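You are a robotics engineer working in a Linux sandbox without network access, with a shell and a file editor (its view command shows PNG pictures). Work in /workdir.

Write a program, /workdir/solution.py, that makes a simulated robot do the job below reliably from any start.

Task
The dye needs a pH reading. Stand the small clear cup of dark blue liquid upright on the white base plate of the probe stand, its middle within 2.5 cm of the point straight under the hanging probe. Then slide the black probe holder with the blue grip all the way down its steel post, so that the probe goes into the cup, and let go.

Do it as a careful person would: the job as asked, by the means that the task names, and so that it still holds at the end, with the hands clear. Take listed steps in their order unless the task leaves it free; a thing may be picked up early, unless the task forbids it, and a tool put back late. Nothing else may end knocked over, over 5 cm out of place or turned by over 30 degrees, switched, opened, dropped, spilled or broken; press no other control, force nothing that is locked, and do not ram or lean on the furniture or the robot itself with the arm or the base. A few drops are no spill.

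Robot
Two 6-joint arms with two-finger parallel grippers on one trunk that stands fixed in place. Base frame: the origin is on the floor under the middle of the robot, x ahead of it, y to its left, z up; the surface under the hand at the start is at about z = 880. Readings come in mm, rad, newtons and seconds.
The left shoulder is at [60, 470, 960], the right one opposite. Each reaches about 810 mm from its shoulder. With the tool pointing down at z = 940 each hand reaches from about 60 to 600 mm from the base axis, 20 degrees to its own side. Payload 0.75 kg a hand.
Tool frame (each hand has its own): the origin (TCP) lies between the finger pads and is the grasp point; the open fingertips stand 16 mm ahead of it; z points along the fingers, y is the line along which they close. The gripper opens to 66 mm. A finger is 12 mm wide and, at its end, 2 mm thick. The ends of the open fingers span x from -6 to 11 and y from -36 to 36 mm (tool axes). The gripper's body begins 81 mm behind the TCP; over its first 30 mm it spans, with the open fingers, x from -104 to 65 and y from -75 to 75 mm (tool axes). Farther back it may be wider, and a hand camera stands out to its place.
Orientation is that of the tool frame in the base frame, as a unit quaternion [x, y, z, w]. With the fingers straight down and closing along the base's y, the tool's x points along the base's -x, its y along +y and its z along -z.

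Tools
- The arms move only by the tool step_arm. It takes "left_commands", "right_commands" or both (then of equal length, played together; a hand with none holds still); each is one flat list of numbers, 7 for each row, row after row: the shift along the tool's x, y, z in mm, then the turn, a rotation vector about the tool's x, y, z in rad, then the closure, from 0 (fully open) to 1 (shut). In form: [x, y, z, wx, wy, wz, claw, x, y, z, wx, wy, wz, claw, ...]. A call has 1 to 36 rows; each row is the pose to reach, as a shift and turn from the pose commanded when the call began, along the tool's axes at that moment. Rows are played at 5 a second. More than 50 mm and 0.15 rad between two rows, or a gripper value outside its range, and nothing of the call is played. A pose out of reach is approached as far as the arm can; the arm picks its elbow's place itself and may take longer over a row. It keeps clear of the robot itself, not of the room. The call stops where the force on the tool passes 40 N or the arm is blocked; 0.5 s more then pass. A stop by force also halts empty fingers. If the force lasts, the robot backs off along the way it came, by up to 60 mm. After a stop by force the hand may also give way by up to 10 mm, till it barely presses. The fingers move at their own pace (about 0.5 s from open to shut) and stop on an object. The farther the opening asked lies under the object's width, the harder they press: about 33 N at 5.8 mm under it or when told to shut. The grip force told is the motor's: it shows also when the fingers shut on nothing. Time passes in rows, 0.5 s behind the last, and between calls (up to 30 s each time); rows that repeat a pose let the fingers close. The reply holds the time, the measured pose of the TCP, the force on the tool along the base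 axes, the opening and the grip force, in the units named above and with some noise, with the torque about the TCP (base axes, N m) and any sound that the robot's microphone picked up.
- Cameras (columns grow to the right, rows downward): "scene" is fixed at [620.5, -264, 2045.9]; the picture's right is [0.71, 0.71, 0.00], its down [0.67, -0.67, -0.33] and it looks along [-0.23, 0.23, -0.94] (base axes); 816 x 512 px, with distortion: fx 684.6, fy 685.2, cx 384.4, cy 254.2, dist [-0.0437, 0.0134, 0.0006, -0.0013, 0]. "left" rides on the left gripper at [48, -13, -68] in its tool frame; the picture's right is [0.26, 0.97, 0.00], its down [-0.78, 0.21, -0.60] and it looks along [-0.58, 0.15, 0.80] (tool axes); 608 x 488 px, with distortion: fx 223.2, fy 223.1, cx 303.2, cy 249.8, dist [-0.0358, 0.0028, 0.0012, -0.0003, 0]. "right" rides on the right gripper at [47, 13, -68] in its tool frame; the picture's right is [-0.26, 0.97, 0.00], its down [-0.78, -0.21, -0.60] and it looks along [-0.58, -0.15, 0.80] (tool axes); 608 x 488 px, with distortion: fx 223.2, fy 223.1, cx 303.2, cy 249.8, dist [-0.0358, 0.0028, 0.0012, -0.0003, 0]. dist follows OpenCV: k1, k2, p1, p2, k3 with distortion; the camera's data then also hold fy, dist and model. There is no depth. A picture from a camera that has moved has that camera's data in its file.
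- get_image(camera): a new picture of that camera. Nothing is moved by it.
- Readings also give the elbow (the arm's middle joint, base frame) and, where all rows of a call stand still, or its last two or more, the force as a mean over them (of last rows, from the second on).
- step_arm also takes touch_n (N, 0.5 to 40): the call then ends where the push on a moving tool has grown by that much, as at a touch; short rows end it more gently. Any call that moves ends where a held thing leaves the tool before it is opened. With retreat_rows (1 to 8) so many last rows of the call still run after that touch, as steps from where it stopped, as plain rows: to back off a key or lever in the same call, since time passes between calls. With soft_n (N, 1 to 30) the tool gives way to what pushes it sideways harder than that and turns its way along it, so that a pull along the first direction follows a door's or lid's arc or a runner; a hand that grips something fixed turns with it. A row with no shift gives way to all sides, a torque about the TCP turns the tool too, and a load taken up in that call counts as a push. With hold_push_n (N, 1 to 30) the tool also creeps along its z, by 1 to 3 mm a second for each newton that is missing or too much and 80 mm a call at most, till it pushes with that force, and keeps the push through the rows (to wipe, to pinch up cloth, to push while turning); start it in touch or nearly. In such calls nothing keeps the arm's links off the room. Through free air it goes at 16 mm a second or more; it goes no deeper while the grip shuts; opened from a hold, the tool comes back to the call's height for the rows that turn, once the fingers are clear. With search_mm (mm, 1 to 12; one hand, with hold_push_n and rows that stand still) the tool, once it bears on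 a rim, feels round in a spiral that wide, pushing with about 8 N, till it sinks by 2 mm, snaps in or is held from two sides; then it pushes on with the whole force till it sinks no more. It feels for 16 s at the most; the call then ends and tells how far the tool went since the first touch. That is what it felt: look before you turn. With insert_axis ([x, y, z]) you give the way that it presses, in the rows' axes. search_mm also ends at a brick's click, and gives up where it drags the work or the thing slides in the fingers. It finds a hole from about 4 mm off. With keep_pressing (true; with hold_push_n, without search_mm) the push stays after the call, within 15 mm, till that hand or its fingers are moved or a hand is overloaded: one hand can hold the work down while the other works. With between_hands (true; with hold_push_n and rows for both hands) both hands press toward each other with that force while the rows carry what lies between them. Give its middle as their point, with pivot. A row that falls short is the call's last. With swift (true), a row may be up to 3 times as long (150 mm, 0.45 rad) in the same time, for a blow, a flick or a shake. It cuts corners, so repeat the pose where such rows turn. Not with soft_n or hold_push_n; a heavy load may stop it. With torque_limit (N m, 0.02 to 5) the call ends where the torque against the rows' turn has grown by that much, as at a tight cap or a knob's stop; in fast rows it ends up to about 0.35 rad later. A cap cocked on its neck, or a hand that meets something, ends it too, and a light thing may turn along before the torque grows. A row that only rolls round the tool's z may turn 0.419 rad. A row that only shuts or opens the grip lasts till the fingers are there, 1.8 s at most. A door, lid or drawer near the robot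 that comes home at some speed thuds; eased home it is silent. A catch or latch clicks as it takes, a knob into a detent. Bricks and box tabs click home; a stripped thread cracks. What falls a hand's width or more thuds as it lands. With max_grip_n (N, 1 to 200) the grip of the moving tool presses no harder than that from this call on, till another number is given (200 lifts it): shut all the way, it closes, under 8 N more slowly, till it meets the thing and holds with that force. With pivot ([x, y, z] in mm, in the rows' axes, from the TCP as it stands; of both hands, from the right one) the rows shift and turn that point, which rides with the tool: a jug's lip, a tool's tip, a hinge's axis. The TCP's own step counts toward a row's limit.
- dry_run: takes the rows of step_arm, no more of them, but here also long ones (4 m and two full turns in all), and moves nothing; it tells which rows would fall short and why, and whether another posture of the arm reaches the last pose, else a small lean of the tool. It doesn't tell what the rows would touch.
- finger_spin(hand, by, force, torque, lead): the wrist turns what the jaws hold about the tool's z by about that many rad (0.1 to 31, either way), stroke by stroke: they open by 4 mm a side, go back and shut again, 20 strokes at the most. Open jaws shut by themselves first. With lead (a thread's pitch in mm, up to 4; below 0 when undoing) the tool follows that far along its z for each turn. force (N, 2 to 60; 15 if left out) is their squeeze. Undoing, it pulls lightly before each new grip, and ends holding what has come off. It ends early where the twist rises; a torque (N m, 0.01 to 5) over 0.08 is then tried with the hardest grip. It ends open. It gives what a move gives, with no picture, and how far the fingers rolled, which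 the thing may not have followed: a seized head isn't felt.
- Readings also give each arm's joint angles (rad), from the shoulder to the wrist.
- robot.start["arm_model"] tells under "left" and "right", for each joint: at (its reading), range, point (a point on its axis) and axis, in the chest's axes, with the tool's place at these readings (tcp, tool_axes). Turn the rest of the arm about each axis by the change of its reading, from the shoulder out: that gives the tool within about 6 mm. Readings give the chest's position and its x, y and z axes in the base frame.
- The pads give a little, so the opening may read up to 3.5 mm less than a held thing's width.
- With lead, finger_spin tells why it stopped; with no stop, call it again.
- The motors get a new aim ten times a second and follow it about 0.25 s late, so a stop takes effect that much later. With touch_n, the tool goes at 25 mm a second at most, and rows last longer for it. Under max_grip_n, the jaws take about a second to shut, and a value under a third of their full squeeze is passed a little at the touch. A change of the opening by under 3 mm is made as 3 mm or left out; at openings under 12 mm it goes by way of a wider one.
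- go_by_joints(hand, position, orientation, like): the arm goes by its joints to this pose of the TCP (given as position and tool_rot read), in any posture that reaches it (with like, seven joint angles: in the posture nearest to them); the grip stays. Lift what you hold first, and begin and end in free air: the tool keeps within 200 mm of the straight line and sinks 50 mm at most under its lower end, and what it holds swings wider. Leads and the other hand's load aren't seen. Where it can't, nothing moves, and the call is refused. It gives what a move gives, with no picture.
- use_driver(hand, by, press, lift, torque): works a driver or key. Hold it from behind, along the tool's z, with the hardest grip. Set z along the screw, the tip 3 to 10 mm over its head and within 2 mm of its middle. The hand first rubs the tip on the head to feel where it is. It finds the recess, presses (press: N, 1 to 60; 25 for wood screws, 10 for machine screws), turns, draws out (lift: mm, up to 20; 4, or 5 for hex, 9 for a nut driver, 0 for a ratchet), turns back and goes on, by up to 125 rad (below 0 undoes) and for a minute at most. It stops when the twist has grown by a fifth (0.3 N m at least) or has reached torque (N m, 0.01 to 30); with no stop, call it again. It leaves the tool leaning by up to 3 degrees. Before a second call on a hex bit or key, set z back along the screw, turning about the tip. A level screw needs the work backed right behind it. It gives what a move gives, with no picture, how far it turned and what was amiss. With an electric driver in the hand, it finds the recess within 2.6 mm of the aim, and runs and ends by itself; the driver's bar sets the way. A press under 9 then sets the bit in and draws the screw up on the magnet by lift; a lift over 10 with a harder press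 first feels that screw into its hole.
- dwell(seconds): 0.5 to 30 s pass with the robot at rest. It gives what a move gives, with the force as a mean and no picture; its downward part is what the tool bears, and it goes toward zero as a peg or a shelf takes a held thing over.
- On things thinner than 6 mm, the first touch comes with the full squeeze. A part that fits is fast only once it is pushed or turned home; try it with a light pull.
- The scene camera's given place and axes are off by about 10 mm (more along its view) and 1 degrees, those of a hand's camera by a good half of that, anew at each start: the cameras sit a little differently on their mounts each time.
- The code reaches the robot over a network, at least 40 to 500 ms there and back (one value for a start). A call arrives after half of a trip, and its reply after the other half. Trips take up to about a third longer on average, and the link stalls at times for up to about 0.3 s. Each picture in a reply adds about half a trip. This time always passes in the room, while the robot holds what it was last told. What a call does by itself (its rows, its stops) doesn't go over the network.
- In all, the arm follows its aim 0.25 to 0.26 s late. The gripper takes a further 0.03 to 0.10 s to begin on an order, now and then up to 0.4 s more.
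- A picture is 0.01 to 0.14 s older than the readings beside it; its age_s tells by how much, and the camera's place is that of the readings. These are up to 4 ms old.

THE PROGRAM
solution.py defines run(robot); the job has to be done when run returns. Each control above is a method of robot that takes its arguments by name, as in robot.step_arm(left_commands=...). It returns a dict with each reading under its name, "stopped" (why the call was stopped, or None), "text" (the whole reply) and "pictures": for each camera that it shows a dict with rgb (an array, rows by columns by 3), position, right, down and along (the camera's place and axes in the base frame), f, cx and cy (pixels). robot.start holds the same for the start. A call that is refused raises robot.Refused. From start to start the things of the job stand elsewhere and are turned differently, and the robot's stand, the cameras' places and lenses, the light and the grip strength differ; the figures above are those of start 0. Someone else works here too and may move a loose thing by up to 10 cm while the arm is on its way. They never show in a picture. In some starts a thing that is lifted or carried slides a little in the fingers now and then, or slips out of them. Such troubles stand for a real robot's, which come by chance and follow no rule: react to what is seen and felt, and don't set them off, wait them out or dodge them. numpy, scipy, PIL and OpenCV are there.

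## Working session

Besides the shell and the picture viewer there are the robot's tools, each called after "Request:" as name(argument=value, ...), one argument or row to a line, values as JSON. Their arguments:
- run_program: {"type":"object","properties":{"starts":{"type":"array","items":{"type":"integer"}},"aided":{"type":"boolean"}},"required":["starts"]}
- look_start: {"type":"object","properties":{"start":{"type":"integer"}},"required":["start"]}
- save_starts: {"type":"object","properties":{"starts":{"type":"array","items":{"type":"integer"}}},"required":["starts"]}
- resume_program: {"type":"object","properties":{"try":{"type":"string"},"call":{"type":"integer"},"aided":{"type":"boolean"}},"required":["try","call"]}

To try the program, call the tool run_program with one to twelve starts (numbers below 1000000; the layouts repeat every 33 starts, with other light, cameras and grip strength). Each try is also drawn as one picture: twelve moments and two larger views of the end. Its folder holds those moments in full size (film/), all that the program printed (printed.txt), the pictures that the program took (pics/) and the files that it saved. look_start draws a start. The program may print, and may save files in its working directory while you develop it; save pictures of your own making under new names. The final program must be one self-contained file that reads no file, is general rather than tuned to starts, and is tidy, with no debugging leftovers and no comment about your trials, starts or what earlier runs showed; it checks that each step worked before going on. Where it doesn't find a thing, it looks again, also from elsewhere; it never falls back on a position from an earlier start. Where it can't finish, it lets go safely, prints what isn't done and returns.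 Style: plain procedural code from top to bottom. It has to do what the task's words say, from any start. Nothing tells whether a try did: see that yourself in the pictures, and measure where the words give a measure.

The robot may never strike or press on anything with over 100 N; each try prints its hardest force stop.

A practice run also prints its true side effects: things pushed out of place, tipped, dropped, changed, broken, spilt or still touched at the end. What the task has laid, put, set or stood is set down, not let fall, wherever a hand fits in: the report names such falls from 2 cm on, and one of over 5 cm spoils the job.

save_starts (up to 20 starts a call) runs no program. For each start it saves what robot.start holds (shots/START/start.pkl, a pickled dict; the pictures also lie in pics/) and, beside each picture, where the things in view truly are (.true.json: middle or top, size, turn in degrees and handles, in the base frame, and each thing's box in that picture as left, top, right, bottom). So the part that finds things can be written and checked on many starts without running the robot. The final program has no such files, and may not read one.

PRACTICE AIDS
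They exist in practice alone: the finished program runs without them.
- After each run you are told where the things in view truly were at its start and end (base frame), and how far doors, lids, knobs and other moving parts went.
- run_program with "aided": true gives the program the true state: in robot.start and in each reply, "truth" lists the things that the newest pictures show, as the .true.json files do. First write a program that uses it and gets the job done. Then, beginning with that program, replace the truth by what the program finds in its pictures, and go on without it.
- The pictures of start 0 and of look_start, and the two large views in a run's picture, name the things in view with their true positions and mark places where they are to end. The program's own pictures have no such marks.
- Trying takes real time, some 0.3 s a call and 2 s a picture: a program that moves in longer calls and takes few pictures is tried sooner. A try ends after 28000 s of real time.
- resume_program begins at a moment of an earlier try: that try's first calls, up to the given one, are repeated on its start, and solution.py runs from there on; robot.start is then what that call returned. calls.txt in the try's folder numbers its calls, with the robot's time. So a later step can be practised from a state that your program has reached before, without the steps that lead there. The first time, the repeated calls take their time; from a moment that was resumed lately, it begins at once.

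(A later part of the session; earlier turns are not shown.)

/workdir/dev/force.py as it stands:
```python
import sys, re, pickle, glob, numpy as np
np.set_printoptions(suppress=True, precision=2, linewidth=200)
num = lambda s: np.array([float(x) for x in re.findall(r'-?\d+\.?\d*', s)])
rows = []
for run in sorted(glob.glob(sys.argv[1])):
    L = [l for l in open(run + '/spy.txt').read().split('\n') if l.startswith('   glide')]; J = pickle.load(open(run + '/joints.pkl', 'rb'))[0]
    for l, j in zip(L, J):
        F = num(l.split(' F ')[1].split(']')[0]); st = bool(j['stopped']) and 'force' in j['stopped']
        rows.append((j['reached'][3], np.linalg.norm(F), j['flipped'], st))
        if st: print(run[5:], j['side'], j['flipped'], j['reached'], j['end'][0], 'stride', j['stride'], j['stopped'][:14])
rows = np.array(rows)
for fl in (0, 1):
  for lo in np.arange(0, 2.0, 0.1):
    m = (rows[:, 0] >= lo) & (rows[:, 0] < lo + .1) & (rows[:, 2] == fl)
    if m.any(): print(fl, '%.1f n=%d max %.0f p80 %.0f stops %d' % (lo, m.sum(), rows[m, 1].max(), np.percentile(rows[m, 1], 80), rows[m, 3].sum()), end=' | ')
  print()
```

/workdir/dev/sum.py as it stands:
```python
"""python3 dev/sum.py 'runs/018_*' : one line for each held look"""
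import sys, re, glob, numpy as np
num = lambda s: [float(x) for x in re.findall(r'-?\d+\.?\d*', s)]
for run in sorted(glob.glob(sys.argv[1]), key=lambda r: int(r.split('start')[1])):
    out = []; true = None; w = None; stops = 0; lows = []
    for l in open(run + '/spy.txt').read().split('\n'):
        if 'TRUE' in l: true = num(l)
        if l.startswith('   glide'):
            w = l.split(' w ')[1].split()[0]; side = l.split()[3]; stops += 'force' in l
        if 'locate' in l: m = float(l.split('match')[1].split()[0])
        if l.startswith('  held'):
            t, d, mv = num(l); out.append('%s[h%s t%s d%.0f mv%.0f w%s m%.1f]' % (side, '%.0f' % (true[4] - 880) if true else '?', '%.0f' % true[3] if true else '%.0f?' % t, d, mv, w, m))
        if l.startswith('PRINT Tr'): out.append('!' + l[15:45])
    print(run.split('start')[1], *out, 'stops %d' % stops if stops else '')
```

```bash
cd /workdir && wc -l dev/main.py && cat dev/main.py | sed -n 1,420p
```

```text
742 dev/main.py
"""Stand the cup of dark blue dye under the pH probe, then slide the probe holder down its post.

The cup is wider than the gripper opens, so it is carried by a pinch on its rim. The arms' readings are
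some millimetres and degrees off, so every approach is steered by outlines fitted in the hand's pictures.
Lengths are in mm; headings, tilts and yaws are in degrees.
"""
import cv2
import numpy as np
from scipy.optimize import least_squares
from scipy.spatial.transform import Rotation

DEG = np.pi / 180
UP = np.array([0.0, 0.0, 1.0])
RANDOM = np.random.default_rng(0)

TABLE = 880.0
OPENING = 66.0
FINGERTIP = np.array([9.0, 0.0, 16.0])
CUP_HEIGHT = 85.0
WALL_RADIUS = 32.5
WALL = (1.5, 12.0)  # the openings that fingers shut on the cup's wall can show
CARRY_HEIGHT = 10.0  # less than the pinch is deep, so the ground catches a cup that slides
LEFT_REACH = 695.0

# The stand's frame: origin on the plate under the probe, x toward the post, z up.
PLATE_HEIGHT = 12.0
PLATE_FRONT, PLATE_BACK, PLATE_SIDE = -70.4, 149.2, 78.8
BESIDE_CORNER = np.array([-114.0, -125.0, 0.0])
BEFORE_EDGE = np.array([-116.0, -68.0, 0.0])
OVER_EDGE = np.array([-85.0, -55.0, 0.0])
CUP_GOAL = np.array([-4.0, -2.0, 0.0])
CUP_HEADING, CUP_TILT = -12.0, 48.0  # the hand's body clears the probe at these angles
GRIP_POINT = np.array([39.0, -59.0, 291.0])
FLIP_POINT = np.array([-190.0, 20.0, 270.0])
TRAVEL = 122.0
PROBE_CLEARANCE = 25.0  # up to this drop of the holder, a carried cup still passes under the probe

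# Which end of its friction band each joint rests at when it has only sagged under the arm's weight.
SAGGED = np.array([0.0, 1.0, 0.0, 0.0, 0.0, 0.0, 0.0])


class Trouble(Exception):
    """A step did not work; the message tells what was seen or felt."""


# ---------------------------------------------------------------- geometry

def turn(vector):
    return Rotation.from_rotvec(vector).as_matrix()


def turn_of(matrix):
    return Rotation.from_matrix(matrix).as_rotvec()


def level(heading):
    return np.array([np.cos(heading * DEG), np.sin(heading * DEG), 0.0])


def attitude(heading, tilt, roll=0.0, lean=0.0):
    """Tool axes with the fingers tilted from straight down toward a heading."""
    ahead, left = level(heading), level(heading + 90)
    down = np.column_stack([-ahead, left, -UP])
    return turn(ahead * lean * DEG) @ turn(-left * tilt * DEG) @ down @ turn(UP * roll * DEG)


def at_stand(job, point):
    """A point of the stand's frame in the base frame."""
    return job['stand'] + turn(UP * job['yaw'] * DEG) @ point


def from_stand(job, point):
    """A point of the base frame in the stand's frame."""
    return (point - job['stand']) @ turn(UP * job['yaw'] * DEG)


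# ---------------------------------------------------------------- moving the arms

def make_arm(robot, side):
    arm = {'robot': robot, 'side': side, 'sign': 1 if side == 'left' else -1, 'reading': robot.start,
           'model': robot.start['arm_model'][side], 'slack': SAGGED, 'claw': 0.0, 'held': None,
           'skew': np.zeros(3), 'skew_doubt': 3.0, 'mount': None, 'mount_match': 0.0, 'flipped': False}
    arm['home'] = pose(arm)
    return arm


def read(arm, name):
    return np.array(arm['reading'][arm['side'] + '_' + name], float)


def pose(arm):
    """The TCP and the tool axes, the latter corrected by the skew that the camera has shown."""
    return read(arm, 'position'), Rotation.from_quat(read(arm, 'tool_rot')).as_matrix() @ turn(arm['skew'])


def from_shoulder(arm, place):
    """Level distance and heading from the arm's shoulder to a place."""
    x, y, _ = place - arm['robot'].start['chest position'] - arm['model']['point'][1]
    return np.hypot(x, y), np.arctan2(y, x) / DEG


def kinematics(arm, angles):
    """TCP, tool axes and Jacobian at these joint angles."""
    model, start = arm['model'], arm['robot'].start
    rotation, shift = np.array(start['chest axes'], float).T, np.array(start['chest position'], float)
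    points, axes = [], []
    for axis, point, change in zip(np.array(model['axis']), np.array(model['point']), angles - model['at']):
        points.append(rotation @ point + shift)
        axes.append(rotation @ axis)
        step = turn(axis * change)
        shift = shift + rotation @ (point - step @ point)
        rotation = rotation @ step
    tcp = rotation @ model['tcp'] + shift
    jacobian = np.vstack([np.cross(axes, tcp - points).T, 200 * np.array(axes).T])
    return tcp, rotation @ Rotation.from_matrix(np.array(model['tool_axes']).T).as_matrix(), jacobian


def solve_joints(arm, angles, position, rotation):
    low, high = np.array(arm['model']['range']).T
    for _ in range(60):
        p, r, jacobian = kinematics(arm, angles)
        error = np.r_[position - p, 200 * turn_of(rotation @ r.T)]
        if np.linalg.norm(error) < 0.05:
            break
        step = np.linalg.solve(jacobian.T @ jacobian + 100 * np.eye(7), jacobian.T @ error)
        angles = np.clip(angles + step / max(1, np.abs(step).max() / 0.3), low, high)
    return angles


def give(arm, position):
    """Sag and half width of the friction band of each joint (rad); the shoulder's grow with the reach."""
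    reach = from_shoulder(arm, position)[0]
    return SAGGED * -5.3e-5 * reach, np.array([0.004, 3.6e-5 * reach, 1e-9, 0.009, 0.003, 0.0055, 0.0035])


def step(arm, position, rotation, stride, pressing):
    """One straight move, with each joint's command led by its sag and friction. Returns why it stopped."""
    here, now = pose(arm)
    shift, spin = position - here, turn_of(rotation @ now.T)
    count = int(np.ceil(max(np.linalg.norm(shift) / stride, np.linalg.norm(spin) / 0.09, 1)))
    first = angles = read(arm, 'joint angles')
    first_p, first_r, _ = kinematics(arm, angles)
    slack = arm['slack']
    sag, band = give(arm, here)
    aim_p, aim_r, _ = kinematics(arm, angles + sag + band * slack)
    rows = [np.r_[np.zeros(6), arm['claw']]]
    for share in np.arange(1, count + 1) / count:
        before = angles
        angles = solve_joints(arm, angles, first_p + shift * share, turn(spin * share) @ first_r)
        slack = np.where(np.abs(angles - before) > 0.001, np.sign(angles - before), np.clip(slack, -1, 1))
        sag, band = give(arm, here + shift * share)
        p, r, _ = kinematics(arm, angles + sag + band * slack)
        row = np.r_[aim_r.T @ (p - aim_p), turn_of(aim_r.T @ r), arm['claw']]
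        jump = row - rows[-1]
        pieces = int(max(np.linalg.norm(jump[:3]) / 48, np.linalg.norm(jump[3:6]) / 0.14)) + 1
        rows += list(np.linspace(rows[-1], row, pieces + 1)[1:])
        if len(rows) > 32:
            break
    arm['reading'] = arm['robot'].step_arm(**{arm['side'] + '_commands': np.ravel(rows[1:37]).tolist()})
    reached = read(arm, 'joint angles')
    lag = slack + (angles - reached) / band
    if arm['reading']['stopped']:
        arm['slack'] = SAGGED
    elif pressing:
        arm['slack'] = lag
    else:
        arm['slack'] = np.where((reached - first) * slack > 0.005, slack, np.clip(lag, -1, 1))
    return arm['reading']['stopped']


def glide(arm, position, rotation, stride, pressing=False):
    """A straight move. At a long reach the joints' friction alone can read as an overload, so that is tried again."""
    for _ in range(3):
        stopped = step(arm, position, rotation, stride, pressing)
        if 'force' not in str(stopped):
            break
    return stopped


def feel_cup(arm):
    if arm['held'] is not None and read(arm, 'width') < WALL[0]:
        arm['held'] = None
        raise Trouble('the cup slipped out of the fingers')


def move(arm, position, rotation, within=6.0, stride=30.0):
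    """Glide until the readings show the pose; a held cup has to stay in the fingers on the way."""
    for _ in range(6):
        stopped = glide(arm, position, rotation, stride)
        feel_cup(arm)
        here, now = pose(arm)
        miss = max(np.linalg.norm(here - position), 70 * np.linalg.norm(turn_of(rotation @ now.T)))
        if miss < within or stopped:
            break
    if miss > within + 6:
        raise Trouble(f"the {arm['side']} hand stays {miss:.0f} mm from where it should go")


def go_home(arm):
    if np.linalg.norm(pose(arm)[0] - arm['home'][0]) > 60:
        move(arm, *arm['home'], within=25)


def set_fingers(arm, width, force=200):
    arm['claw'] = 1 - width / OPENING
    arm['reading'] = arm['robot'].step_arm(**{arm['side'] + '_commands': [0, 0, 0, 0, 0, 0, arm['claw']] * 3},
                                           max_grip_n=force)
    return read(arm, 'width')


def flip_wrist(arm, position, rotation):
    """Change to the wrist's other posture on the way to a pose in free air."""
    before = read(arm, 'joint angles')
    like = np.r_[before[:4], (0.0, 0.6, 0.0) if arm['flipped'] else (1.5, -0.9, 0.0)]
    arm['reading'] = arm['robot'].go_by_joints(hand=arm['side'], position=position.tolist(), like=like.tolist(),
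                                               orientation=Rotation.from_matrix(rotation).as_quat().tolist())
    arm.update(slack=SAGGED, skew_doubt=3.0, flipped=read(arm, 'joint angles')[5] < 0)
    if np.linalg.norm(pose(arm)[0] - position) > 30:
        raise Trouble('the wrist did not turn over')


# ---------------------------------------------------------------- shapes and their colours

BLUE, CYAN, BRIGHT = np.array([[-0.5, -0.5, 1.0], [-1.0, 0.5, 0.5], [0.5, 0.5, 0.0]])


def box(xs, ys, zs):
    return np.array([[x, y, z] for x in xs for y in ys for z in zs], float)


def barrel(bottom, top):
    """Points round two level circles, each given by its radius and height."""
    return np.array([radius * level(a) + z * UP for radius, z in (bottom, top) for a in np.arange(0, 360, 7.5)])


def part(corners, count, *cues, cut=-np.inf, slides=False):
    """A convex body, the number of samples on its outline above the height cut, and the colour steps expected
    from outside to inside, each scaled by a clear step's size. A fourth coordinate marks what slides on the post."""
    return {'corners': np.column_stack([corners, np.full(len(corners), slides)]), 'count': count,
            'cues': np.array([cues[0], cues[-1]]), 'cut': cut}


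# White plate, blue grip, black bar and probe.
STAND = [part(box((PLATE_FRONT, PLATE_BACK), (-PLATE_SIDE, PLATE_SIDE), (-5.3, 0)), 70, BRIGHT / 0.15),
         part(box((32, 47.6), (-73.5, -17.2), (284.7, 297.9)), 36, BLUE / 0.2, slides=True),
         part(box((-14, 125.3), (-15, 15), (279.4, 302.6)), 24, -BRIGHT / 0.4, slides=True),
         part(barrel((5.8, 140), (5.8, 279)), 24, CYAN / 0.1, slides=True)]
# The liquid, measured from the middle of the cup's rim.
CUP = [part(barrel((30, 2 - CUP_HEIGHT), (32, 38 - CUP_HEIGHT)), 60, BLUE / 0.04, -BRIGHT / 0.12)]
# The ends of the open fingers in the tool frame.
FINGERS = [part(np.array([[9.1, 33, 16.4], [-1, 33, 16.1], [14.5, 44.8, -10], [-9.9, 35.3, -10]]) * [1, side, 1],
                40, -BRIGHT / 0.3, cut=-9) for side in (1, -1)]


# ---------------------------------------------------------------- fitting shapes to pictures
# A state holds a thing's place, its turn, the skew of the camera about the TCP (both rotation vectors) and the
# drop of its sliding parts. A belief is a state with the square root of its covariance.

PLACE, TURN, SKEW, YAW, DROP = slice(0, 3), slice(3, 6), slice(6, 9), 5, 9


def belief(place, spread, turned=np.zeros(3), turn_doubt=(0, 0, 0), skew_doubt=0.0, drop=0.0, drop_doubt=0.0):
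    doubts = np.r_[np.broadcast_to(spread, 3), np.array(turn_doubt) * DEG, [skew_doubt * DEG] * 3, drop_doubt]
    return {'state': np.r_[place, turned, 0, 0, 0, drop], 'root': np.diag(doubts)}


def loosen(old, spread, skew_doubt):
    """A belief after the hand has moved on."""
    added = np.diag(np.r_[[spread] * 3, 0, 0, 0, [skew_doubt * DEG] * 3, 0] ** 2)
    values, vectors = np.linalg.eigh(old['root'] @ old['root'].T + added)
    return {'state': old['state'], 'root': vectors * np.sqrt(np.maximum(values, 0))}


def make_view(picture, centre, pivot, skew, hide_fingers):
    """A white-balanced picture with a fourth channel that is 0 where the black fingers hide the room."""
    rgb = cv2.GaussianBlur(picture['rgb'].astype(np.float32), (0, 0), 0.8)
    rgb /= np.median(rgb[rgb.min(axis=2) >= np.median(rgb.min(axis=2))], axis=0) * 0.85
    black = np.pad((rgb.max(axis=2) < 0.33) & hide_fingers, 1, constant_values=True)
    labels = cv2.connectedComponents(black.astype(np.uint8))[1]
    hidden = cv2.dilate((labels == labels[0, 0]).astype(np.uint8), np.ones((5, 5)))[1:-1, 1:-1]
    u, _, v = np.linalg.svd(np.column_stack([picture['right'], picture['down'], picture['along']]))
    return {'image': np.dstack([rgb, 1 - hidden]).astype(np.float32), 'lens': picture,
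            'centre': np.array(centre, float), 'axes': u @ v, 'pivot': np.array(pivot, float), 'skew': skew}


def project(view, states, points):
    """Pixels of a thing's points, one row for each state."""
    states, lens = np.atleast_2d(states), view['lens']
    world = points[:, :3] @ turn(states[:, TURN]).transpose(0, 2, 1) + states[:, None, PLACE]
    world[..., 2] -= np.outer(states[:, DROP], points[:, 3])
    seen = (world - view['pivot']) @ turn(view['skew'] + states[:, SKEW])
    seen = (seen + view['pivot'] - view['centre']) @ view['axes']
    x, y = np.moveaxis(np.clip(seen[..., :2] / np.maximum(seen[..., 2:], 1), -2.5, 2.5), -1, 0)
    k1, k2, p1, p2, k3 = lens['dist']
    r = x * x + y * y
    scale = 1 + r * (k1 + r * (k2 + r * k3))
    return np.stack([lens['f'] * (x * scale + 2 * p1 * x * y + p2 * (r + 2 * x * x)) + lens['cx'],
                     lens['fy'] * (y * scale + 2 * p2 * x * y + p1 * (r + 2 * y * y)) + lens['cy']], axis=-1)


def outline(view, state, parts):
    """Points on the parts' silhouettes, with their outward normals in the picture and their colour cues."""
    points, normals, cues = [], [], []
    for one in parts:
        pixels = project(view, state, one['corners'])[0]
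        ring = cv2.convexHull(pixels.astype(np.float32), returnPoints=False).ravel()
        ring = np.r_[ring, ring[0]]
        run = np.r_[0, np.cumsum(np.linalg.norm(np.diff(pixels[ring], axis=0), axis=1))]
        at = (np.arange(one['count']) + 0.5) / one['count'] * run[-1]
        here, there = (np.column_stack([np.interp(s, run, c) for c in one['corners'][ring].T]) for s in (at, at + 0.01))
        along = project(view, state, there)[0] - project(view, state, here)[0]
        along /= np.linalg.norm(along, axis=1, keepdims=True) + 1e-12
        keep = here[:, 2] > one['cut']
        points.append(here[keep])
        normals.append(along[keep, ::-1] * [1, -1])
        cues.append(np.tile(one['cues'], (keep.sum(), 1, 1)))
    return np.vstack(points), np.vstack(normals), np.vstack(cues)


def contrast(view, pixels, normals, cues, gap):
    """The colour steps across outline samples, and which of the samples are in plain view."""
    inner, outer = (cv2.remap(view['image'], (pixels + side * gap * normals).astype(np.float32), None, cv2.INTER_LINEAR)
                    for side in (-1, 1))
    clear = inner[..., 3] * outer[..., 3] > 0.99
    return np.einsum('hnc,nkc->khn', (inner - outer)[..., :3], cues) * clear, clear


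def rate(view, parts, state):
    """Support for a state (score), the share of its outline in view (seen) and the support there (match)."""
    points, normals, cues = outline(view, state, parts)
    steps, clear = contrast(view, project(view, state, points), normals, cues, 3.0)
    score = np.tanh(steps.min(axis=0)).mean()
    return {'score': score, 'seen': clear.mean(), 'match': score / max(clear.mean(), 0.15)}


def search(view, parts, prior, count, gaps):
    """The best supported of many states drawn from a belief, in ever narrower rounds."""
    best = np.zeros((1, 10))
    for narrowing, gap in enumerate(gaps):
        drawn = best[RANDOM.integers(len(best), size=count)] + RANDOM.normal(size=(count, 10)) * 1.3 * 0.3 ** narrowing
        points, normals, cues = outline(view, prior['state'] + prior['root'] @ best[0], parts)
        steps, _ = contrast(view, project(view, prior['state'] + drawn @ prior['root'].T, points), normals, cues, gap)
        scores = np.tanh(steps.min(axis=0)).mean(axis=1) - 0.002 * (drawn ** 2).sum(axis=1)
        best = drawn[np.argsort(-scores)[:20]]
    return scores.max(), best[0]


def locate(view, parts, prior):
    """Update a belief from a picture: a coarse search, then the outline is snapped to the nearest edges."""
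    mean, root = prior['state'], prior['root']
    _, best = search(view, parts, prior, 3000, (8, 6, 4))
    for reach in (8, 5, 3, 2.5):
        points, normals, cues = outline(view, mean + root @ best, parts)
        offsets = np.arange(-reach, reach + 0.1, 0.25)
        pixels = project(view, mean + root @ best, points) + offsets[:, None, None] * normals
        strength = contrast(view, pixels, normals, cues, 1.0)[0].mean(axis=0) * (1 - 0.3 * (offsets[:, None] / reach) ** 2)
        peak = strength.argmax(axis=0)
        edges = pixels[peak, np.arange(len(points))]
        weight = np.tanh(np.maximum(strength.max(axis=0), 0)) * (np.abs(offsets[peak]) < reach) * np.sqrt(20 / len(points))

        def misfit(trial):
            miss = ((project(view, mean + root @ trial, points)[0] - edges) * normals).sum(axis=1)
            return np.r_[weight * miss / (1 + (4 * miss / reach) ** 2) ** 0.25, trial]

        fit = least_squares(misfit, best, x_scale='jac', max_nfev=20)
        best = fit.x
    state = mean + root @ best
    return {'state': state, 'root': root @ np.linalg.cholesky(np.linalg.inv(fit.jac.T @ fit.jac)), **rate(view, parts, state)}


def scan(view, parts, prior, xs, ys, yaws=(0,)):
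    """Locate a thing that may stand anywhere on a grid of offsets from the belief."""
    rough = []
    for x in xs:
        for y in ys:
            for yaw in yaws:
                cell = {'state': prior['state'] + [x, y, 0, 0, 0, yaw * DEG, 0, 0, 0, 0], 'root': prior['root']}
                score, best = search(view, parts, cell, 200, (5, 5))
                cell['state'] = cell['state'] + cell['root'] @ best * [1, 1, 0, 0, 0, 1, 0, 0, 0, 0]
                rough.append((score, cell))
    rough.sort(key=lambda pair: -pair[0])
    return max((locate(view, parts, cell) for _, cell in rough[:5]), key=lambda found: found['score'])


# ---------------------------------------------------------------- looking

def scene_view(robot):
    picture = robot.get_image(camera='scene')['pictures']['scene']
    return make_view(picture, picture['position'], picture['position'], np.zeros(3), False)


def hand_view(arm):
    """A picture from the hand at rest. The open fingertips in it tell where the camera sits on the hand."""
    arm['reading'] = arm['robot'].dwell(seconds=0.5)
    picture = arm['robot'].get_image(camera=arm['side'])['pictures'][arm['side']]
    tcp, axes = read(arm, 'position'), Rotation.from_quat(read(arm, 'tool_rot')).as_matrix()
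    if arm['mount_match'] < 0.9 and read(arm, 'width') > OPENING - 1.5:
        view = make_view(picture, picture['position'], tcp, np.zeros(3), False)
        found = locate(view, FINGERS, belief(tcp, 6, turn_of(axes)))
        if found['match'] > max(arm['mount_match'], 0.7):
            arm.update(mount=axes.T @ (view['centre'] - found['state'][PLACE]), mount_match=found['match'])
    if arm['mount'] is None:
        raise Trouble(f"the {arm['side']} camera does not show its fingertips")
    return make_view(picture, tcp + axes @ arm['mount'], tcp, axes @ arm['skew'], True)


def learn_skew(arm, found):
    """Move the skew that a fit has shown into the arm's own correction."""
    arm['skew'] = arm['skew'] + Rotation.from_quat(read(arm, 'tool_rot')).inv().apply(found['state'][SKEW])
    arm['skew_doubt'] = min(np.linalg.norm(found['root'][SKEW], axis=1).max() / DEG + 0.8, 3.0)
    found['state'][SKEW] = 0


def find(arm, name, parts, prior, yaws, enough):
    """Search the table in the scene picture, and failing that from the hand at several places."""
    xs, ys = range(290, 760, 45), range(-450, 500, 45)
    found = scan(scene_view(arm['robot']), parts, prior, xs, ys, yaws)
    for y, heading in ((330, -15), (130, -30), (330, 20)):
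        if found['score'] > enough:
            break
```

```bash
cd /workdir && cat dev/main.py | sed -n '421,1000p'
```

```text
        move(arm, np.array([300, y, 1200.0]), attitude(heading, 25), within=15)
        found = scan(scene_view(arm['robot']), parts, prior, xs, ys, yaws)
        if found['score'] <= enough:
            found = scan(hand_view(arm), parts, loosen(prior, 6, arm['skew_doubt']), xs, ys, yaws)
    if found['score'] <= enough:
        raise Trouble(f'the {name} is nowhere to be seen')
    return found['state']


def find_things(left, right, job):
    """Rough places of the stand and the cup, as far as they are not known."""
    if job['stand'] is None or job['cup'] is None:
        go_home(left)
        go_home(right)
    if job['stand'] is None:
        prior = belief((TABLE + PLATE_HEIGHT) * UP, (16, 16, 6), turn_doubt=(0, 0, 8), skew_doubt=0.5)
        state = find(left, 'probe stand', STAND[:3], prior, (-25, 0, 25), 0.45)
        job.update(stand=state[PLACE], yaw=state[YAW] / DEG)
    if job['cup'] is None:
        job['cup'] = find(left, 'cup', CUP, belief((TABLE + CUP_HEIGHT) * UP, (16, 16, 4)), (0,), 0.3)[PLACE]


def see_stand(arm, job, spread, drop_doubt=2.0):
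    """Place the stand relative to the hand as it is now, and measure how far its holder is down."""
    view = hand_view(arm)
    for widening in (1, 2, 3):
        found = locate(view, STAND, belief(job['stand'], np.multiply(spread, widening), UP * job['yaw'] * DEG,
                                           skew_doubt=arm['skew_doubt'], drop=job['drop'],
                                           drop_doubt=drop_doubt * widening ** 2))
        if found['match'] > 0.7:
            break
    if found['match'] < 0.6:
        raise Trouble('the stand is not where the hand looks for it')
    job.update(stand=found['state'][PLACE], drop=max(found['state'][DROP], 0))
    learn_skew(arm, found)
    view['skew'] = Rotation.from_quat(read(arm, 'tool_rot')).apply(arm['skew'])
    return view


def cup_offset(job, view):
    """How far from the point under the probe the cup stands on the plate; infinite if it is not seen near it."""
    found = locate(view, CUP, belief(at_stand(job, CUP_HEIGHT * UP), (14, 14, 1.5)))
    if found['match'] < 0.25:
        return np.inf
    job['cup'] = found['state'][PLACE]
    return np.linalg.norm(from_stand(job, job['cup'])[:2])


def inspect_plate(arm, job):
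    """Look at the stand from in front of it. Returns the cup's offset from the point under the probe."""
    move(arm, at_stand(job, [-135, -25, 165]), attitude(job['yaw'] + CUP_HEADING, CUP_TILT), within=10)
    return cup_offset(job, see_stand(arm, job, (15, 15, 9)))


# ---------------------------------------------------------------- handling the cup

def pinch_angles(arm, place):
    """A heading and the least tilt at which the hand pinches a cup there with its elbow well bent."""
    distance, bearing = from_shoulder(arm, place)
    return (bearing + arm['sign'] * np.interp(distance, [650, 690], [10, 0]),
            np.interp(distance, [560, 670, 715], [22, 48, 57]))


def pinch_pose(arm, rim, heading, tilt):
    """The pose with the cup's wall between the fingertips, on the side that faces the other arm."""
    rotation = attitude(heading, tilt, lean=2 * arm['sign'])
    depth, ahead = (np.interp(tilt, [20, 35, 48, 57], values) for values in ([23, 20.5, 17.5, 14], [-1, 3, 8, 10]))
    tip = rim - depth * UP + ahead * level(heading) - arm['sign'] * WALL_RADIUS * level(heading + 90)
    return tip - rotation @ FINGERTIP, rotation


def approach_cup(arm, job, heading, tilt):
    """Close in on the cup look by look, until the fingertips hang just over its wall."""
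    found = None
    for back, aside, enough in ((200, 33, 0.35), (130, 33, 0.3), (70, 20, 0.25), (0, 0, 0.18)):
        position, rotation = pinch_pose(arm, job['cup'], heading, tilt)
        if back:
            position = position - back * rotation[:, 2] + aside * arm['sign'] * level(heading + 90)
            move(arm, position, rotation, within=3 + back / 25)
        else:
            set_fingers(arm, 32)
            move(arm, position + 37 * UP, rotation, within=4, stride=15)
        view = hand_view(arm)
        if found is None:
            around = range(-135, 140, 45)
            found = scan(view, CUP, belief(job['cup'], (18, 18, 9), skew_doubt=arm['skew_doubt']), around, around)
            shift = np.linalg.norm((found['state'][PLACE] - job['cup'])[:2])
            if found['score'] < enough or shift > 50:
                job['cup'] = found['state'][PLACE] if found['score'] > 0.5 else None
                raise Trouble('the cup is not where it was seen')
        else:
            found = locate(view, CUP, loosen(found, 1.2, 0.25))
            if found['match'] < enough:
                raise Trouble('the cup is no longer in front of the hand')
        job['cup'] = found['state'][PLACE]
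        learn_skew(arm, found)


def inside_plate(job, place):
    """How far inside the plate's border a place lies."""
    x, y, _ = from_stand(job, place)
    return min(x - PLATE_FRONT, PLATE_BACK - x, PLATE_SIDE - abs(y))


def take_cup(arm, job, heading, tilt):
    """Pinch the rim and lift the cup a little. The grip builds up slowly, as a jerk would splash the dye."""
    approach_cup(arm, job, heading, tilt)
    position, rotation = pinch_pose(arm, job['cup'], heading, tilt)
    move(arm, position + 25 * UP, rotation, within=3, stride=5)
    for height in (12, 4, 0):
        glide(arm, position + height * UP, rotation, stride=4)
        if pose(arm)[0][2] > position[2] + height + 6:
            raise Trouble('the fingers met something on their way over the rim')
    for force in (2, 10, 200):
        if not WALL[0] < set_fingers(arm, 0, force) < WALL[1]:
            raise Trouble('the fingers did not shut on the wall of the cup')
    here, now = pose(arm)
    ground = job['cup'][2] - CUP_HEIGHT
    arm['held'] = {'rim': now.T @ (job['cup'] - here), 'axis': now.T @ UP, 'rotation': rotation, 'heading': heading,
                   'table': ground - PLATE_HEIGHT * (inside_plate(job, job['cup']) > 0)}
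    carry(arm, job, np.r_[job['cup'][:2], ground + CARRY_HEIGHT], heading, stride=4)
    check_grip(arm, allowed=18)


def see_held_cup(arm):
    """Measure how the cup hangs in the fingers. Returns how far its liquid has moved since the last look."""
    view = hand_view(arm)
    feel_cup(arm)
    held, (here, now) = arm['held'], pose(arm)
    tilted = np.cross(UP, now @ held['axis'])
    near, wide = (locate(view, CUP, belief(here + now @ held['rim'], doubt, tilted, turn_doubt=(doubt, doubt, 0)))
                  for doubt in (4, 9))
    found = wide if wide['score'] > near['score'] + 0.1 else near
    if found['match'] < 0.18:
        raise Trouble('the cup does not hang in the fingers as it should')
    before = held['rim'] - 65 * held['axis']
    held.update(rim=now.T @ (found['state'][PLACE] - here), axis=now.T @ turn(found['state'][TURN]) @ UP)
    return np.linalg.norm(held['rim'] - 65 * held['axis'] - before)


def check_grip(arm, allowed=7):
    moved = see_held_cup(arm)
    if moved > allowed or (arm['held']['rim'] - FINGERTIP) @ arm['held']['axis'] < 10:
        raise Trouble('the cup has slid in the fingers')


def held_pose(arm, foot, heading):
    """The pose of the hand that brings the lowest point of the held cup to a height and its middle over a place."""
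    held = arm['held']
    rotation = turn(UP * (heading - held['heading']) * DEG) @ held['rotation']
    axis = rotation @ held['axis']
    lowest = rotation @ held['rim'] - CUP_HEIGHT * axis - WALL_RADIUS * np.hypot(axis[0], axis[1]) * UP
    return foot - lowest, rotation


def carry(arm, job, foot, heading, stride=10):
    """Move the held cup, keeping track of where it is even if it slips out on the way."""
    rim = arm['held']['rim']
    try:
        move(arm, *held_pose(arm, foot, heading), within=4, stride=stride)
    finally:
        here, now = pose(arm)
        job['cup'] = np.r_[(here + now @ rim)[:2], job['cup'][2]]


def over_table(arm, job, point, height=CARRY_HEIGHT):
    """The place of a point of the stand's frame at a height above the table, as the holding hand has measured it."""
    return np.r_[at_stand(job, point)[:2], arm['held']['table'] + height]


def set_down(arm, job, foot, heading):
    """Lower the cup until the ground stops the hand, ease the grip, let go and back away."""
    position, rotation = held_pose(arm, foot, heading)
    for height in (9, 4, *range(-1, -20, -3)):
        glide(arm, position + height * UP, rotation, stride=2.5, pressing=height < 0)
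        if read(arm, 'width') < WALL[0] or height < -1 and pose(arm)[0][2] > position[2] + height + 3.5:
            break
    job['cup'] = foot + CUP_HEIGHT * UP
    arm['held'] = None
    set_fingers(arm, 0, force=2)
    back_off(arm)


def back_off(arm):
    """Let go, rise clear of the rim and draw back from the work."""
    here, now = pose(arm)
    if arm['flipped']:
        set_fingers(arm, 50)
        move(arm, here - 130 * now[:, 2], now, within=12, stride=15)
    elif here[2] < TABLE + 190:
        if read(arm, 'width') < 25:
            set_fingers(arm, 28, force=2)
        move(arm, here + 26 * UP, now, within=7, stride=6)
        move(arm, here + 28 * UP - 110 * now[:, 2], now, within=12, stride=20)
    if read(arm, 'width') < OPENING - 1.5:
        set_fingers(arm, OPENING)


def bring_cup_nearer(arm, other, job):
    """With the right hand, stand the cup in front of and beside the stand, where the left hand reaches it."""
    go_home(other)
    spot = np.array([-150.0, -150.0, 0.0])
    while from_shoulder(other, at_stand(job, spot))[0] < LEFT_REACH - 60:
        spot[1] -= 5
    (heading, tilt), (last_heading, last_tilt) = (pinch_angles(arm, p) for p in (job['cup'], at_stand(job, spot)))
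    take_cup(arm, job, heading, max(tilt, last_tilt))
    carry(arm, job, over_table(arm, job, spot), last_heading)
    see_held_cup(arm)
    set_down(arm, job, over_table(arm, job, spot, 0), last_heading)


def bring_cup_under_probe(arm, job):
    """With the left hand, carry the cup low to the plate, lift it over the front edge and set it down."""
    heading, above = job['yaw'] + CUP_HEADING, CARRY_HEIGHT * UP
    if inside_plate(job, job['cup']) > 0:
        take_cup(arm, job, heading, CUP_TILT + 2)
    else:
        first_heading, tilt = pinch_angles(arm, job['cup'])
        take_cup(arm, job, first_heading, max(tilt, CUP_TILT))
        if from_stand(job, job['cup'])[0] > BESIDE_CORNER[0] + 5:
            carry(arm, job, over_table(arm, job, BESIDE_CORNER), (first_heading + heading) / 2)
        carry(arm, job, over_table(arm, job, BEFORE_EDGE), heading)
        carry(arm, job, at_stand(job, BEFORE_EDGE + above), heading, stride=4)
        check_grip(arm)
        carry(arm, job, at_stand(job, OVER_EDGE + above), heading, stride=5)
        check_grip(arm)
    carry(arm, job, at_stand(job, CUP_GOAL + above), heading, stride=7)
    see_held_cup(arm)
    set_down(arm, job, at_stand(job, CUP_GOAL), heading)


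def place_cup(left, right, job):
    find_things(left, right, job)
    if from_shoulder(left, job['cup'])[0] > max(LEFT_REACH, from_shoulder(right, job['cup'])[0]):
        bring_cup_nearer(right, left, job)
    go_home(right)
    if inspect_plate(left, job) > 17:
        bring_cup_under_probe(left, job)
        if inspect_plate(left, job) > 17:
            raise Trouble('the cup does not stand under the probe')


# ---------------------------------------------------------------- sliding the holder

def before_grip(job, back, drop):
    """The pose with level fingers above and below the blue grip, drawn back from it."""
    rotation = attitude(job['yaw'] - 8, 90, roll=-90)
    return at_stand(job, GRIP_POINT - drop * UP) - back * rotation[:, 2], rotation


def flip_pose(job):
    return at_stand(job, FLIP_POINT), attitude(job['yaw'] - 20, 60)


def lower_probe(arm, job):
    """Take the blue grip, slide it down until it stops, and let go."""
    if not arm['flipped']:
        move(arm, *flip_pose(job), within=15)
        flip_wrist(arm, *before_grip(job, 160, 0))
    view = see_stand(arm, job, (10, 14, 6))
    if job['drop'] < PROBE_CLEARANCE and cup_offset(job, view) > 23:
        raise Trouble('the cup no longer stands under the probe')
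    move(arm, *before_grip(job, 70, job['drop']), within=6, stride=20)
    see_stand(arm, job, 3)
    position, rotation = before_grip(job, 0, job['drop'])
    move(arm, position, rotation, within=5, stride=15)
    if not 10 < set_fingers(arm, 0, force=14) < 20:
        raise Trouble('the fingers did not shut on the blue grip')
    top, rest = pose(arm)[0], TRAVEL - job['drop']
    for depth in np.r_[np.arange(15, rest - 15, 35), rest + np.arange(-8, 30, 6)]:
        stopped = glide(arm, top - depth * UP, rotation, stride=5, pressing=depth > rest - 10)
        slid = top[2] - pose(arm)[0][2]
        if stopped or slid < depth - (13 if depth > rest else 25):
            break
    job['drop'] += slid
    glide(arm, *pose(arm), stride=5)
    back_off(arm)
    see_stand(arm, job, 4, drop_doubt=15)
    if job['drop'] < TRAVEL - 8:
        raise Trouble(f"the holder is only {job['drop']:.0f} mm down")


# ---------------------------------------------------------------- the job

def recover(arm, job):
    """After trouble: set down what is held, get clear of the work and bring the wrist back to its usual posture."""
    if arm['held'] is not None:
        ahead, inside = pose(arm)[1][:, 2], inside_plate(job, job['cup'])
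        heading = np.arctan2(ahead[1], ahead[0]) / DEG
        place = job['cup']
        if -40 < inside < 20:
            place = at_stand(job, [BEFORE_EDGE[0] - 5, from_stand(job, place)[1] - 10, CARRY_HEIGHT])
            glide(arm, *held_pose(arm, place, heading), stride=5)
        set_down(arm, job, np.r_[place[:2], arm['held']['table'] + PLATE_HEIGHT * (inside >= 20)], heading)
    else:
        back_off(arm)
    if arm['flipped']:
        move(arm, *before_grip(job, 160, 0), within=15)
        flip_wrist(arm, *flip_pose(job))


def run(robot):
    left, right = make_arm(robot, 'left'), make_arm(robot, 'right')
    job = {'stand': None, 'yaw': 0.0, 'cup': None, 'drop': 0.0}
    for _ in range(10):
        try:
            if job['drop'] < PROBE_CLEARANCE:
                undone = 'the cup is not under the probe and the holder is not down'
                place_cup(left, right, job)
            undone = 'the holder is not all the way down'
            lower_probe(left, job)
            glide(left, *before_grip(job, 200, 40), stride=30)
            print('Done: the cup stands under the probe and the holder is all the way down.')
            return
        except (Trouble, robot.Refused) as trouble:
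            print(f'Trouble: {trouble}.')
        for arm in (left, right):
            try:
                recover(arm, job)
            except (Trouble, robot.Refused) as trouble:
                print(f'Trouble while getting clear: {trouble}.')
    print(f'Not done: {undone}.')
```

```bash
cd /workdir && python3 dev/sum.py 'runs/018_*' 2>&1 | tail -40; python3 dev/force.py 'runs/018_*' 2>&1 | tail -20; for d in runs/018_*; do echo $d; cat $d/printed.txt; done; cat dev/spy.py; cat dev/brief.sh
```

```text
0 l[h8 t1 d21 mv5 w6.8 m0.8] l[h22 t1 d20 mv1 w6.8 m0.8] l[h24 t1 d20 mv0 w6.8 m0.8] l[h21 t1 d20 mv0 w6.8 m0.8] 
2 l[h5 t8 d15 mv13 w4.2 m0.8] l[h17 t10 d13 mv2 w4.2 m0.8] l[h20 t10 d14 mv0 w4.2 m0.7] l[h18 t10 d14 mv0 w4.2 m0.7] 
4 r[h10 t0 d27 mv2 w3.6 m0.6] r[h10 t1 d27 mv0 w3.6 m0.6] l[h9 t3 d18 mv6 w5.5 m0.7] l[h23 t2 d18 mv1 w5.2 m0.7] l[h18 t2 d18 mv0 w5.2 m0.7] l[h23 t3 d18 mv0 w5.2 m0.6] 
5 !the cup slipped out of the fin r[h10 t1 d16 mv7 w4.0 m0.9] r[h7 t1 d16 mv0 w4.0 m0.9] l[h0 t0 d6 mv13 w2.5 m0.9] !the cup has slid in the finger l[h9 t1 d20 mv3 w5.6 m0.9] l[h21 t2 d19 mv0 w5.6 m0.9] l[h20 t1 d20 mv0 w5.6 m0.9] l[h20 t1 d20 mv0 w5.6 m0.9] 
10 r[h0 t0 d8 mv15 w2.3 m0.8] !the cup has slid in the finger r[h0 t1 d7 mv13 w6.2 m0.8] !the cup has slid in the finger r[h8 t1 d19 mv1 w5.9 m0.8] r[h2 t5 d16 mv9 w4.9 m0.8] l[h1 t0 d6 mv16 w2.3 m0.6] !the cup has slid in the finger l[h9 t1 d20 mv3 w5.9 m0.8] l[h20 t1 d20 mv0 w5.9 m0.8] l[h21 t1 d20 mv0 w5.9 m0.8] l[h18 t4 d19 mv5 w5.2 m0.8] 
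22 l[h12 t1 d21 mv5 w8.1 m0.7] l[h19 t1 d21 mv5 w6.8 m0.8] l[h18 t2 d20 mv0 w6.8 m0.8] l[h19 t5 d19 mv6 w5.9 m0.6] 
26 r[h12 t5 d26 mv3 w3.3 m0.7] r[h11 t8 d25 mv5 w3.3 m0.6] l[h10 t2 d23 mv4 w7.0 m0.7] l[h18 t4 d21 mv5 w6.3 m0.8] l[h23 t4 d20 mv0 w6.3 m0.8] l[h23 t4 d20 mv0 w6.3 m0.7] 
28 r[h10 t0 d26 mv1 w4.5 m0.7] r[h8 t1 d25 mv0 w4.2 m0.7] l[h12 t1 d19 mv2 w6.6 m0.8] l[h11 t1 d8 mv15 w3.1 m0.9] !the cup has slid in the finger l[h11 t2 d19 mv3 w6.3 m0.9] l[h20 t3 d19 mv5 w5.2 m0.9] l[h23 t3 d19 mv0 w5.2 m0.9] l[h20 t3 d19 mv0 w5.2 m0.7] 
0 0.8 n=5 max 31 p80 28 stops 0 | 0 0.9 n=35 max 34 p80 27 stops 0 | 0 1.0 n=37 max 33 p80 24 stops 0 | 0 1.1 n=33 max 26 p80 14 stops 0 | 0 1.2 n=85 max 28 p80 23 stops 0 | 0 1.3 n=32 max 25 p80 21 stops 0 | 0 1.4 n=34 max 24 p80 21 stops 0 | 0 1.5 n=66 max 22 p80 19 stops 0 | 0 1.6 n=36 max 21 p80 18 stops 0 | 0 1.7 n=31 max 20 p80 17 stops 0 | 0 1.8 n=13 max 16 p80 15 stops 0 | 0 1.9 n=4 max 13 p80 13 stops 0 | 
1 0.9 n=5 max 27 p80 26 stops 0 | 1 1.0 n=3 max 16 p80 16 stops 0 | 1 1.1 n=7 max 22 p80 16 stops 0 | 1 1.2 n=26 max 27 p80 21 stops 0 | 1 1.3 n=7 max 16 p80 14 stops 0 | 1 1.4 n=28 max 22 p80 16 stops 0 | 1 1.5 n=4 max 17 p80 16 stops 0 | 1 1.6 n=7 max 17 p80 17 stops 0 | 1 1.7 n=5 max 20 p80 19 stops 0 | 1 1.8 n=3 max 18 p80 18 stops 0 | 1 1.9 n=5 max 16 p80 16 stops 0 | 
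runs/018_start0
Done: the cup stands under the probe and the holder is all the way down.
runs/018_start10
Trouble: the cup has slid in the fingers.
Trouble: the cup has slid in the fingers.
Trouble: the cup has slid in the fingers.
Done: the cup stands under the probe and the holder is all the way down.
runs/018_start2
Done: the cup stands under the probe and the holder is all the way down.
runs/018_start22
Done: the cup stands under the probe and the holder is all the way down.
runs/018_start26
Done: the cup stands under the probe and the holder is all the way down.
runs/018_start28
Trouble: the cup has slid in the fingers.
Done: the cup stands under the probe and the holder is all the way down.
runs/018_start4
Done: the cup stands under the probe and the holder is all the way down.
runs/018_start5
Trouble: the cup slipped out of the fingers.
Trouble: the cup has slid in the fingers.
Done: the cup stands under the probe and the holder is all the way down.


# ======== development wrapper (not part of the final program)
import pickle as _pk, time as _time
_LOG, _TXT, _STATE = [], [], {}
np.set_printoptions(suppress=True, precision=1, linewidth=220)
def _say(*a): _TXT.append(' '.join(str(x) for x in a))
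def _wrap(name, after=None, before=None):
    f = globals()[name]
    def g(*a, **k):
        if before: before(*a, **k)
        r = f(*a, **k)
        if after: after(r, *a, **k)
        return r
    globals()[name] = g
def _glide(r, arm, position, rotation, stride, pressing=False):
    p, R = pose(arm)
    _say('   glide t', arm['reading']['t'], arm['side'][0], p, 'err', p - position, '%.1f' % (np.linalg.norm(turn_of(rotation @ R.T)) / DEG), 'F', read(arm, 'contact_force').round(), 'w', read(arm, 'width'), 'P' if pressing else '', r or '')
def _locate(r, view, parts, prior):
    if _STATE.get('scan'): return
    name = {60: 'cup', 70: 'stand', 36: 'holder', 40: 'fingers'}[parts[0]['count']]
    _say('  locate', name, r['state'][:3], 'd', (r['state'] - prior['state'])[:3], 'turn', r['state'][3:6] / DEG, 'skew', (view['skew'] + r['state'][6:9]) / DEG, 'drop %.1f' % r['state'][9] if name == 'stand' else '', 'score %.2f seen %.2f match %.2f' % (r['score'], r['seen'], r['match']), '#%d' % len(_LOG))
    _LOG.append({'view': {k: v for k, v in view.items() if k not in ('image', 'lens')}, 'pic': _STATE['n'], 'parts': parts, 'prior': {k: prior[k].copy() for k in ('state', 'root')}, 'state': r['state'].copy(), 'name': name})
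def _scan_after(r, view, parts, prior, *a, **k):
    _STATE['scan'] = False; _locate(r, view, parts, prior)
_JOINTS = []
def _glide0(arm, position, rotation, stride, pressing=False):
    _STATE['g'] = dict(side=arm['side'], first=read(arm, 'joint angles'), slack0=np.array(arm['slack']), here=pose(arm), target=(position, rotation), stride=stride, pressing=pressing, held=arm['held'] is not None, flipped=arm['flipped'])
def _glide1(r, arm, *a, **k):
    _JOINTS.append({**_STATE['g'], 'reached': read(arm, 'joint angles'), 'slack1': np.array(arm['slack']), 'end': pose(arm), 'stopped': r}); _glide(r, arm, *a, **k)
_wrap('see_held_cup', lambda r, arm: _say('  held tilt %.1f depth %.1f moved %.1f' % (np.degrees(np.arccos((pose(arm)[1] @ arm['held']['axis'])[2])), (arm['held']['rim'] - FINGERTIP) @ arm['held']['axis'], r)))
_wrap('step', _glide1, _glide0); _wrap('locate', _locate)
_wrap('scan', _scan_after, lambda *a, **k: _STATE.update(scan=True))
_wrap('set_fingers', lambda r, arm, *a, **k: _say('  fingers', a, r, read(arm, 'grip_force'), pose(arm)[0], arm['reading']['stopped'] or ''))
for _n in ('take_cup', 'set_down', 'back_off', 'inspect_plate', 'bring_cup_nearer', 'bring_cup_under_probe', 'lower_probe', 'recover', 'flip_wrist', 'go_home', 'find_things'):
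    _wrap(_n, None, lambda *a, _n=_n, **k: _say(_n))
_run = run
def run(robot):
    global print
    import builtins
    def print(*a): builtins.print(*a); _say('PRINT', *a)
    pics = []; get = robot.get_image
    class Spy:
        def __getattr__(self, k): return getattr(robot, k)
        def get_image(self, camera):
            r = get(camera=camera); p = r['pictures'][camera]
            pics.append({**p, 'rgb': cv2.imencode('.png', p['rgb'])[1]}); _STATE['n'] = len(pics) - 1
            for t in r.get('truth', []):
                if t['name'] == 'sample cup': _say('      TRUE cup', t['centre'], 'tilt', t['tilt'], t['foot_top_z'])
            return r
    try: _run(Spy())
    finally:
        open('spy.txt', 'w').write('\n'.join(_TXT)); _pk.dump((_LOG, pics), open('spy.pkl', 'wb')); _pk.dump((_JOINTS, robot.start['arm_model']), open('joints.pkl', 'wb'))
#!/bin/bash
# brief.sh run : the lines about the held cup
awk '/fingers \(0,\)/{f=1} /^back_off|^lower_probe/{f=0} f||/PRINT|take_cup/' $1/spy.txt | sed -E 's/skew \[[^]]*\] *//; s/; the commanded.*//; s/ +/ /g; s/score [0-9.-]+ seen [0-9.]+ //' | cut -c1-${2:-150}
```

```bash
cd /workdir && dev/brief.sh runs/018_start22 170 | tail -60; ls runs/018_start22
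```

```text
take_cup
 fingers (0,) 6.5 3.9 [599.8 132.8 980.3] 
 fingers (0,) 14.6 14.0 [ 649.5 90.3 1186.8] 
 glide t 91.3 l [ 649.2 90.1 1170. ] err [-0.3 -0.2 -1.8] 0.6 F [10. -7. 5.] w 14.9 
 glide t 93.4 l [ 648.6 89.3 1138.1] err [-0.9 -1. 1.3] 0.1 F [11. -8. 7.] w 14.6 
 glide t 95.7 l [ 648.5 88.7 1103.6] err [-1. -1.6 1.8] 0.3 F [10. -6. 6.] w 14.6 
 glide t 97.7 l [ 648.1 88.1 1073.7] err [-1.4 -2.2 0.3] 0.6 F [13. -9. 7.] w 14.6 P 
 glide t 98.8 l [ 648.2 87.8 1068.7] err [-1.3 -2.5 1.3] 0.2 F [ 5. -4. 5.] w 14.6 P 
 glide t 99.8 l [ 647.8 87.9 1063.1] err [-1.7 -2.4 1.7] 0.6 F [ 13. -10. 7.] w 14.6 P 
 glide t 100.9 l [ 647.8 87.8 1062.8] err [-1.7 -2.5 7.4] 1.0 F [11. -9. 9.] w 14.9 P 
 glide t 102.1 l [ 647.6 87.9 1062.7] err [-1.9 -2.4 13.3] 1.5 F [ 15. -11. 11.] w 14.9 P 
 glide t 103.0 l [ 647.5 87.9 1062.7] err [-0.1 0. 0. ] 0.3 F [ 7. -5. 6.] w 14.9 
PRINT Done: the cup stands under the probe and the holder is all the way down.
calls.txt
film
film.png
joints.pkl
pics
printed.txt
solution.py
spy.pkl
spy.txt
```

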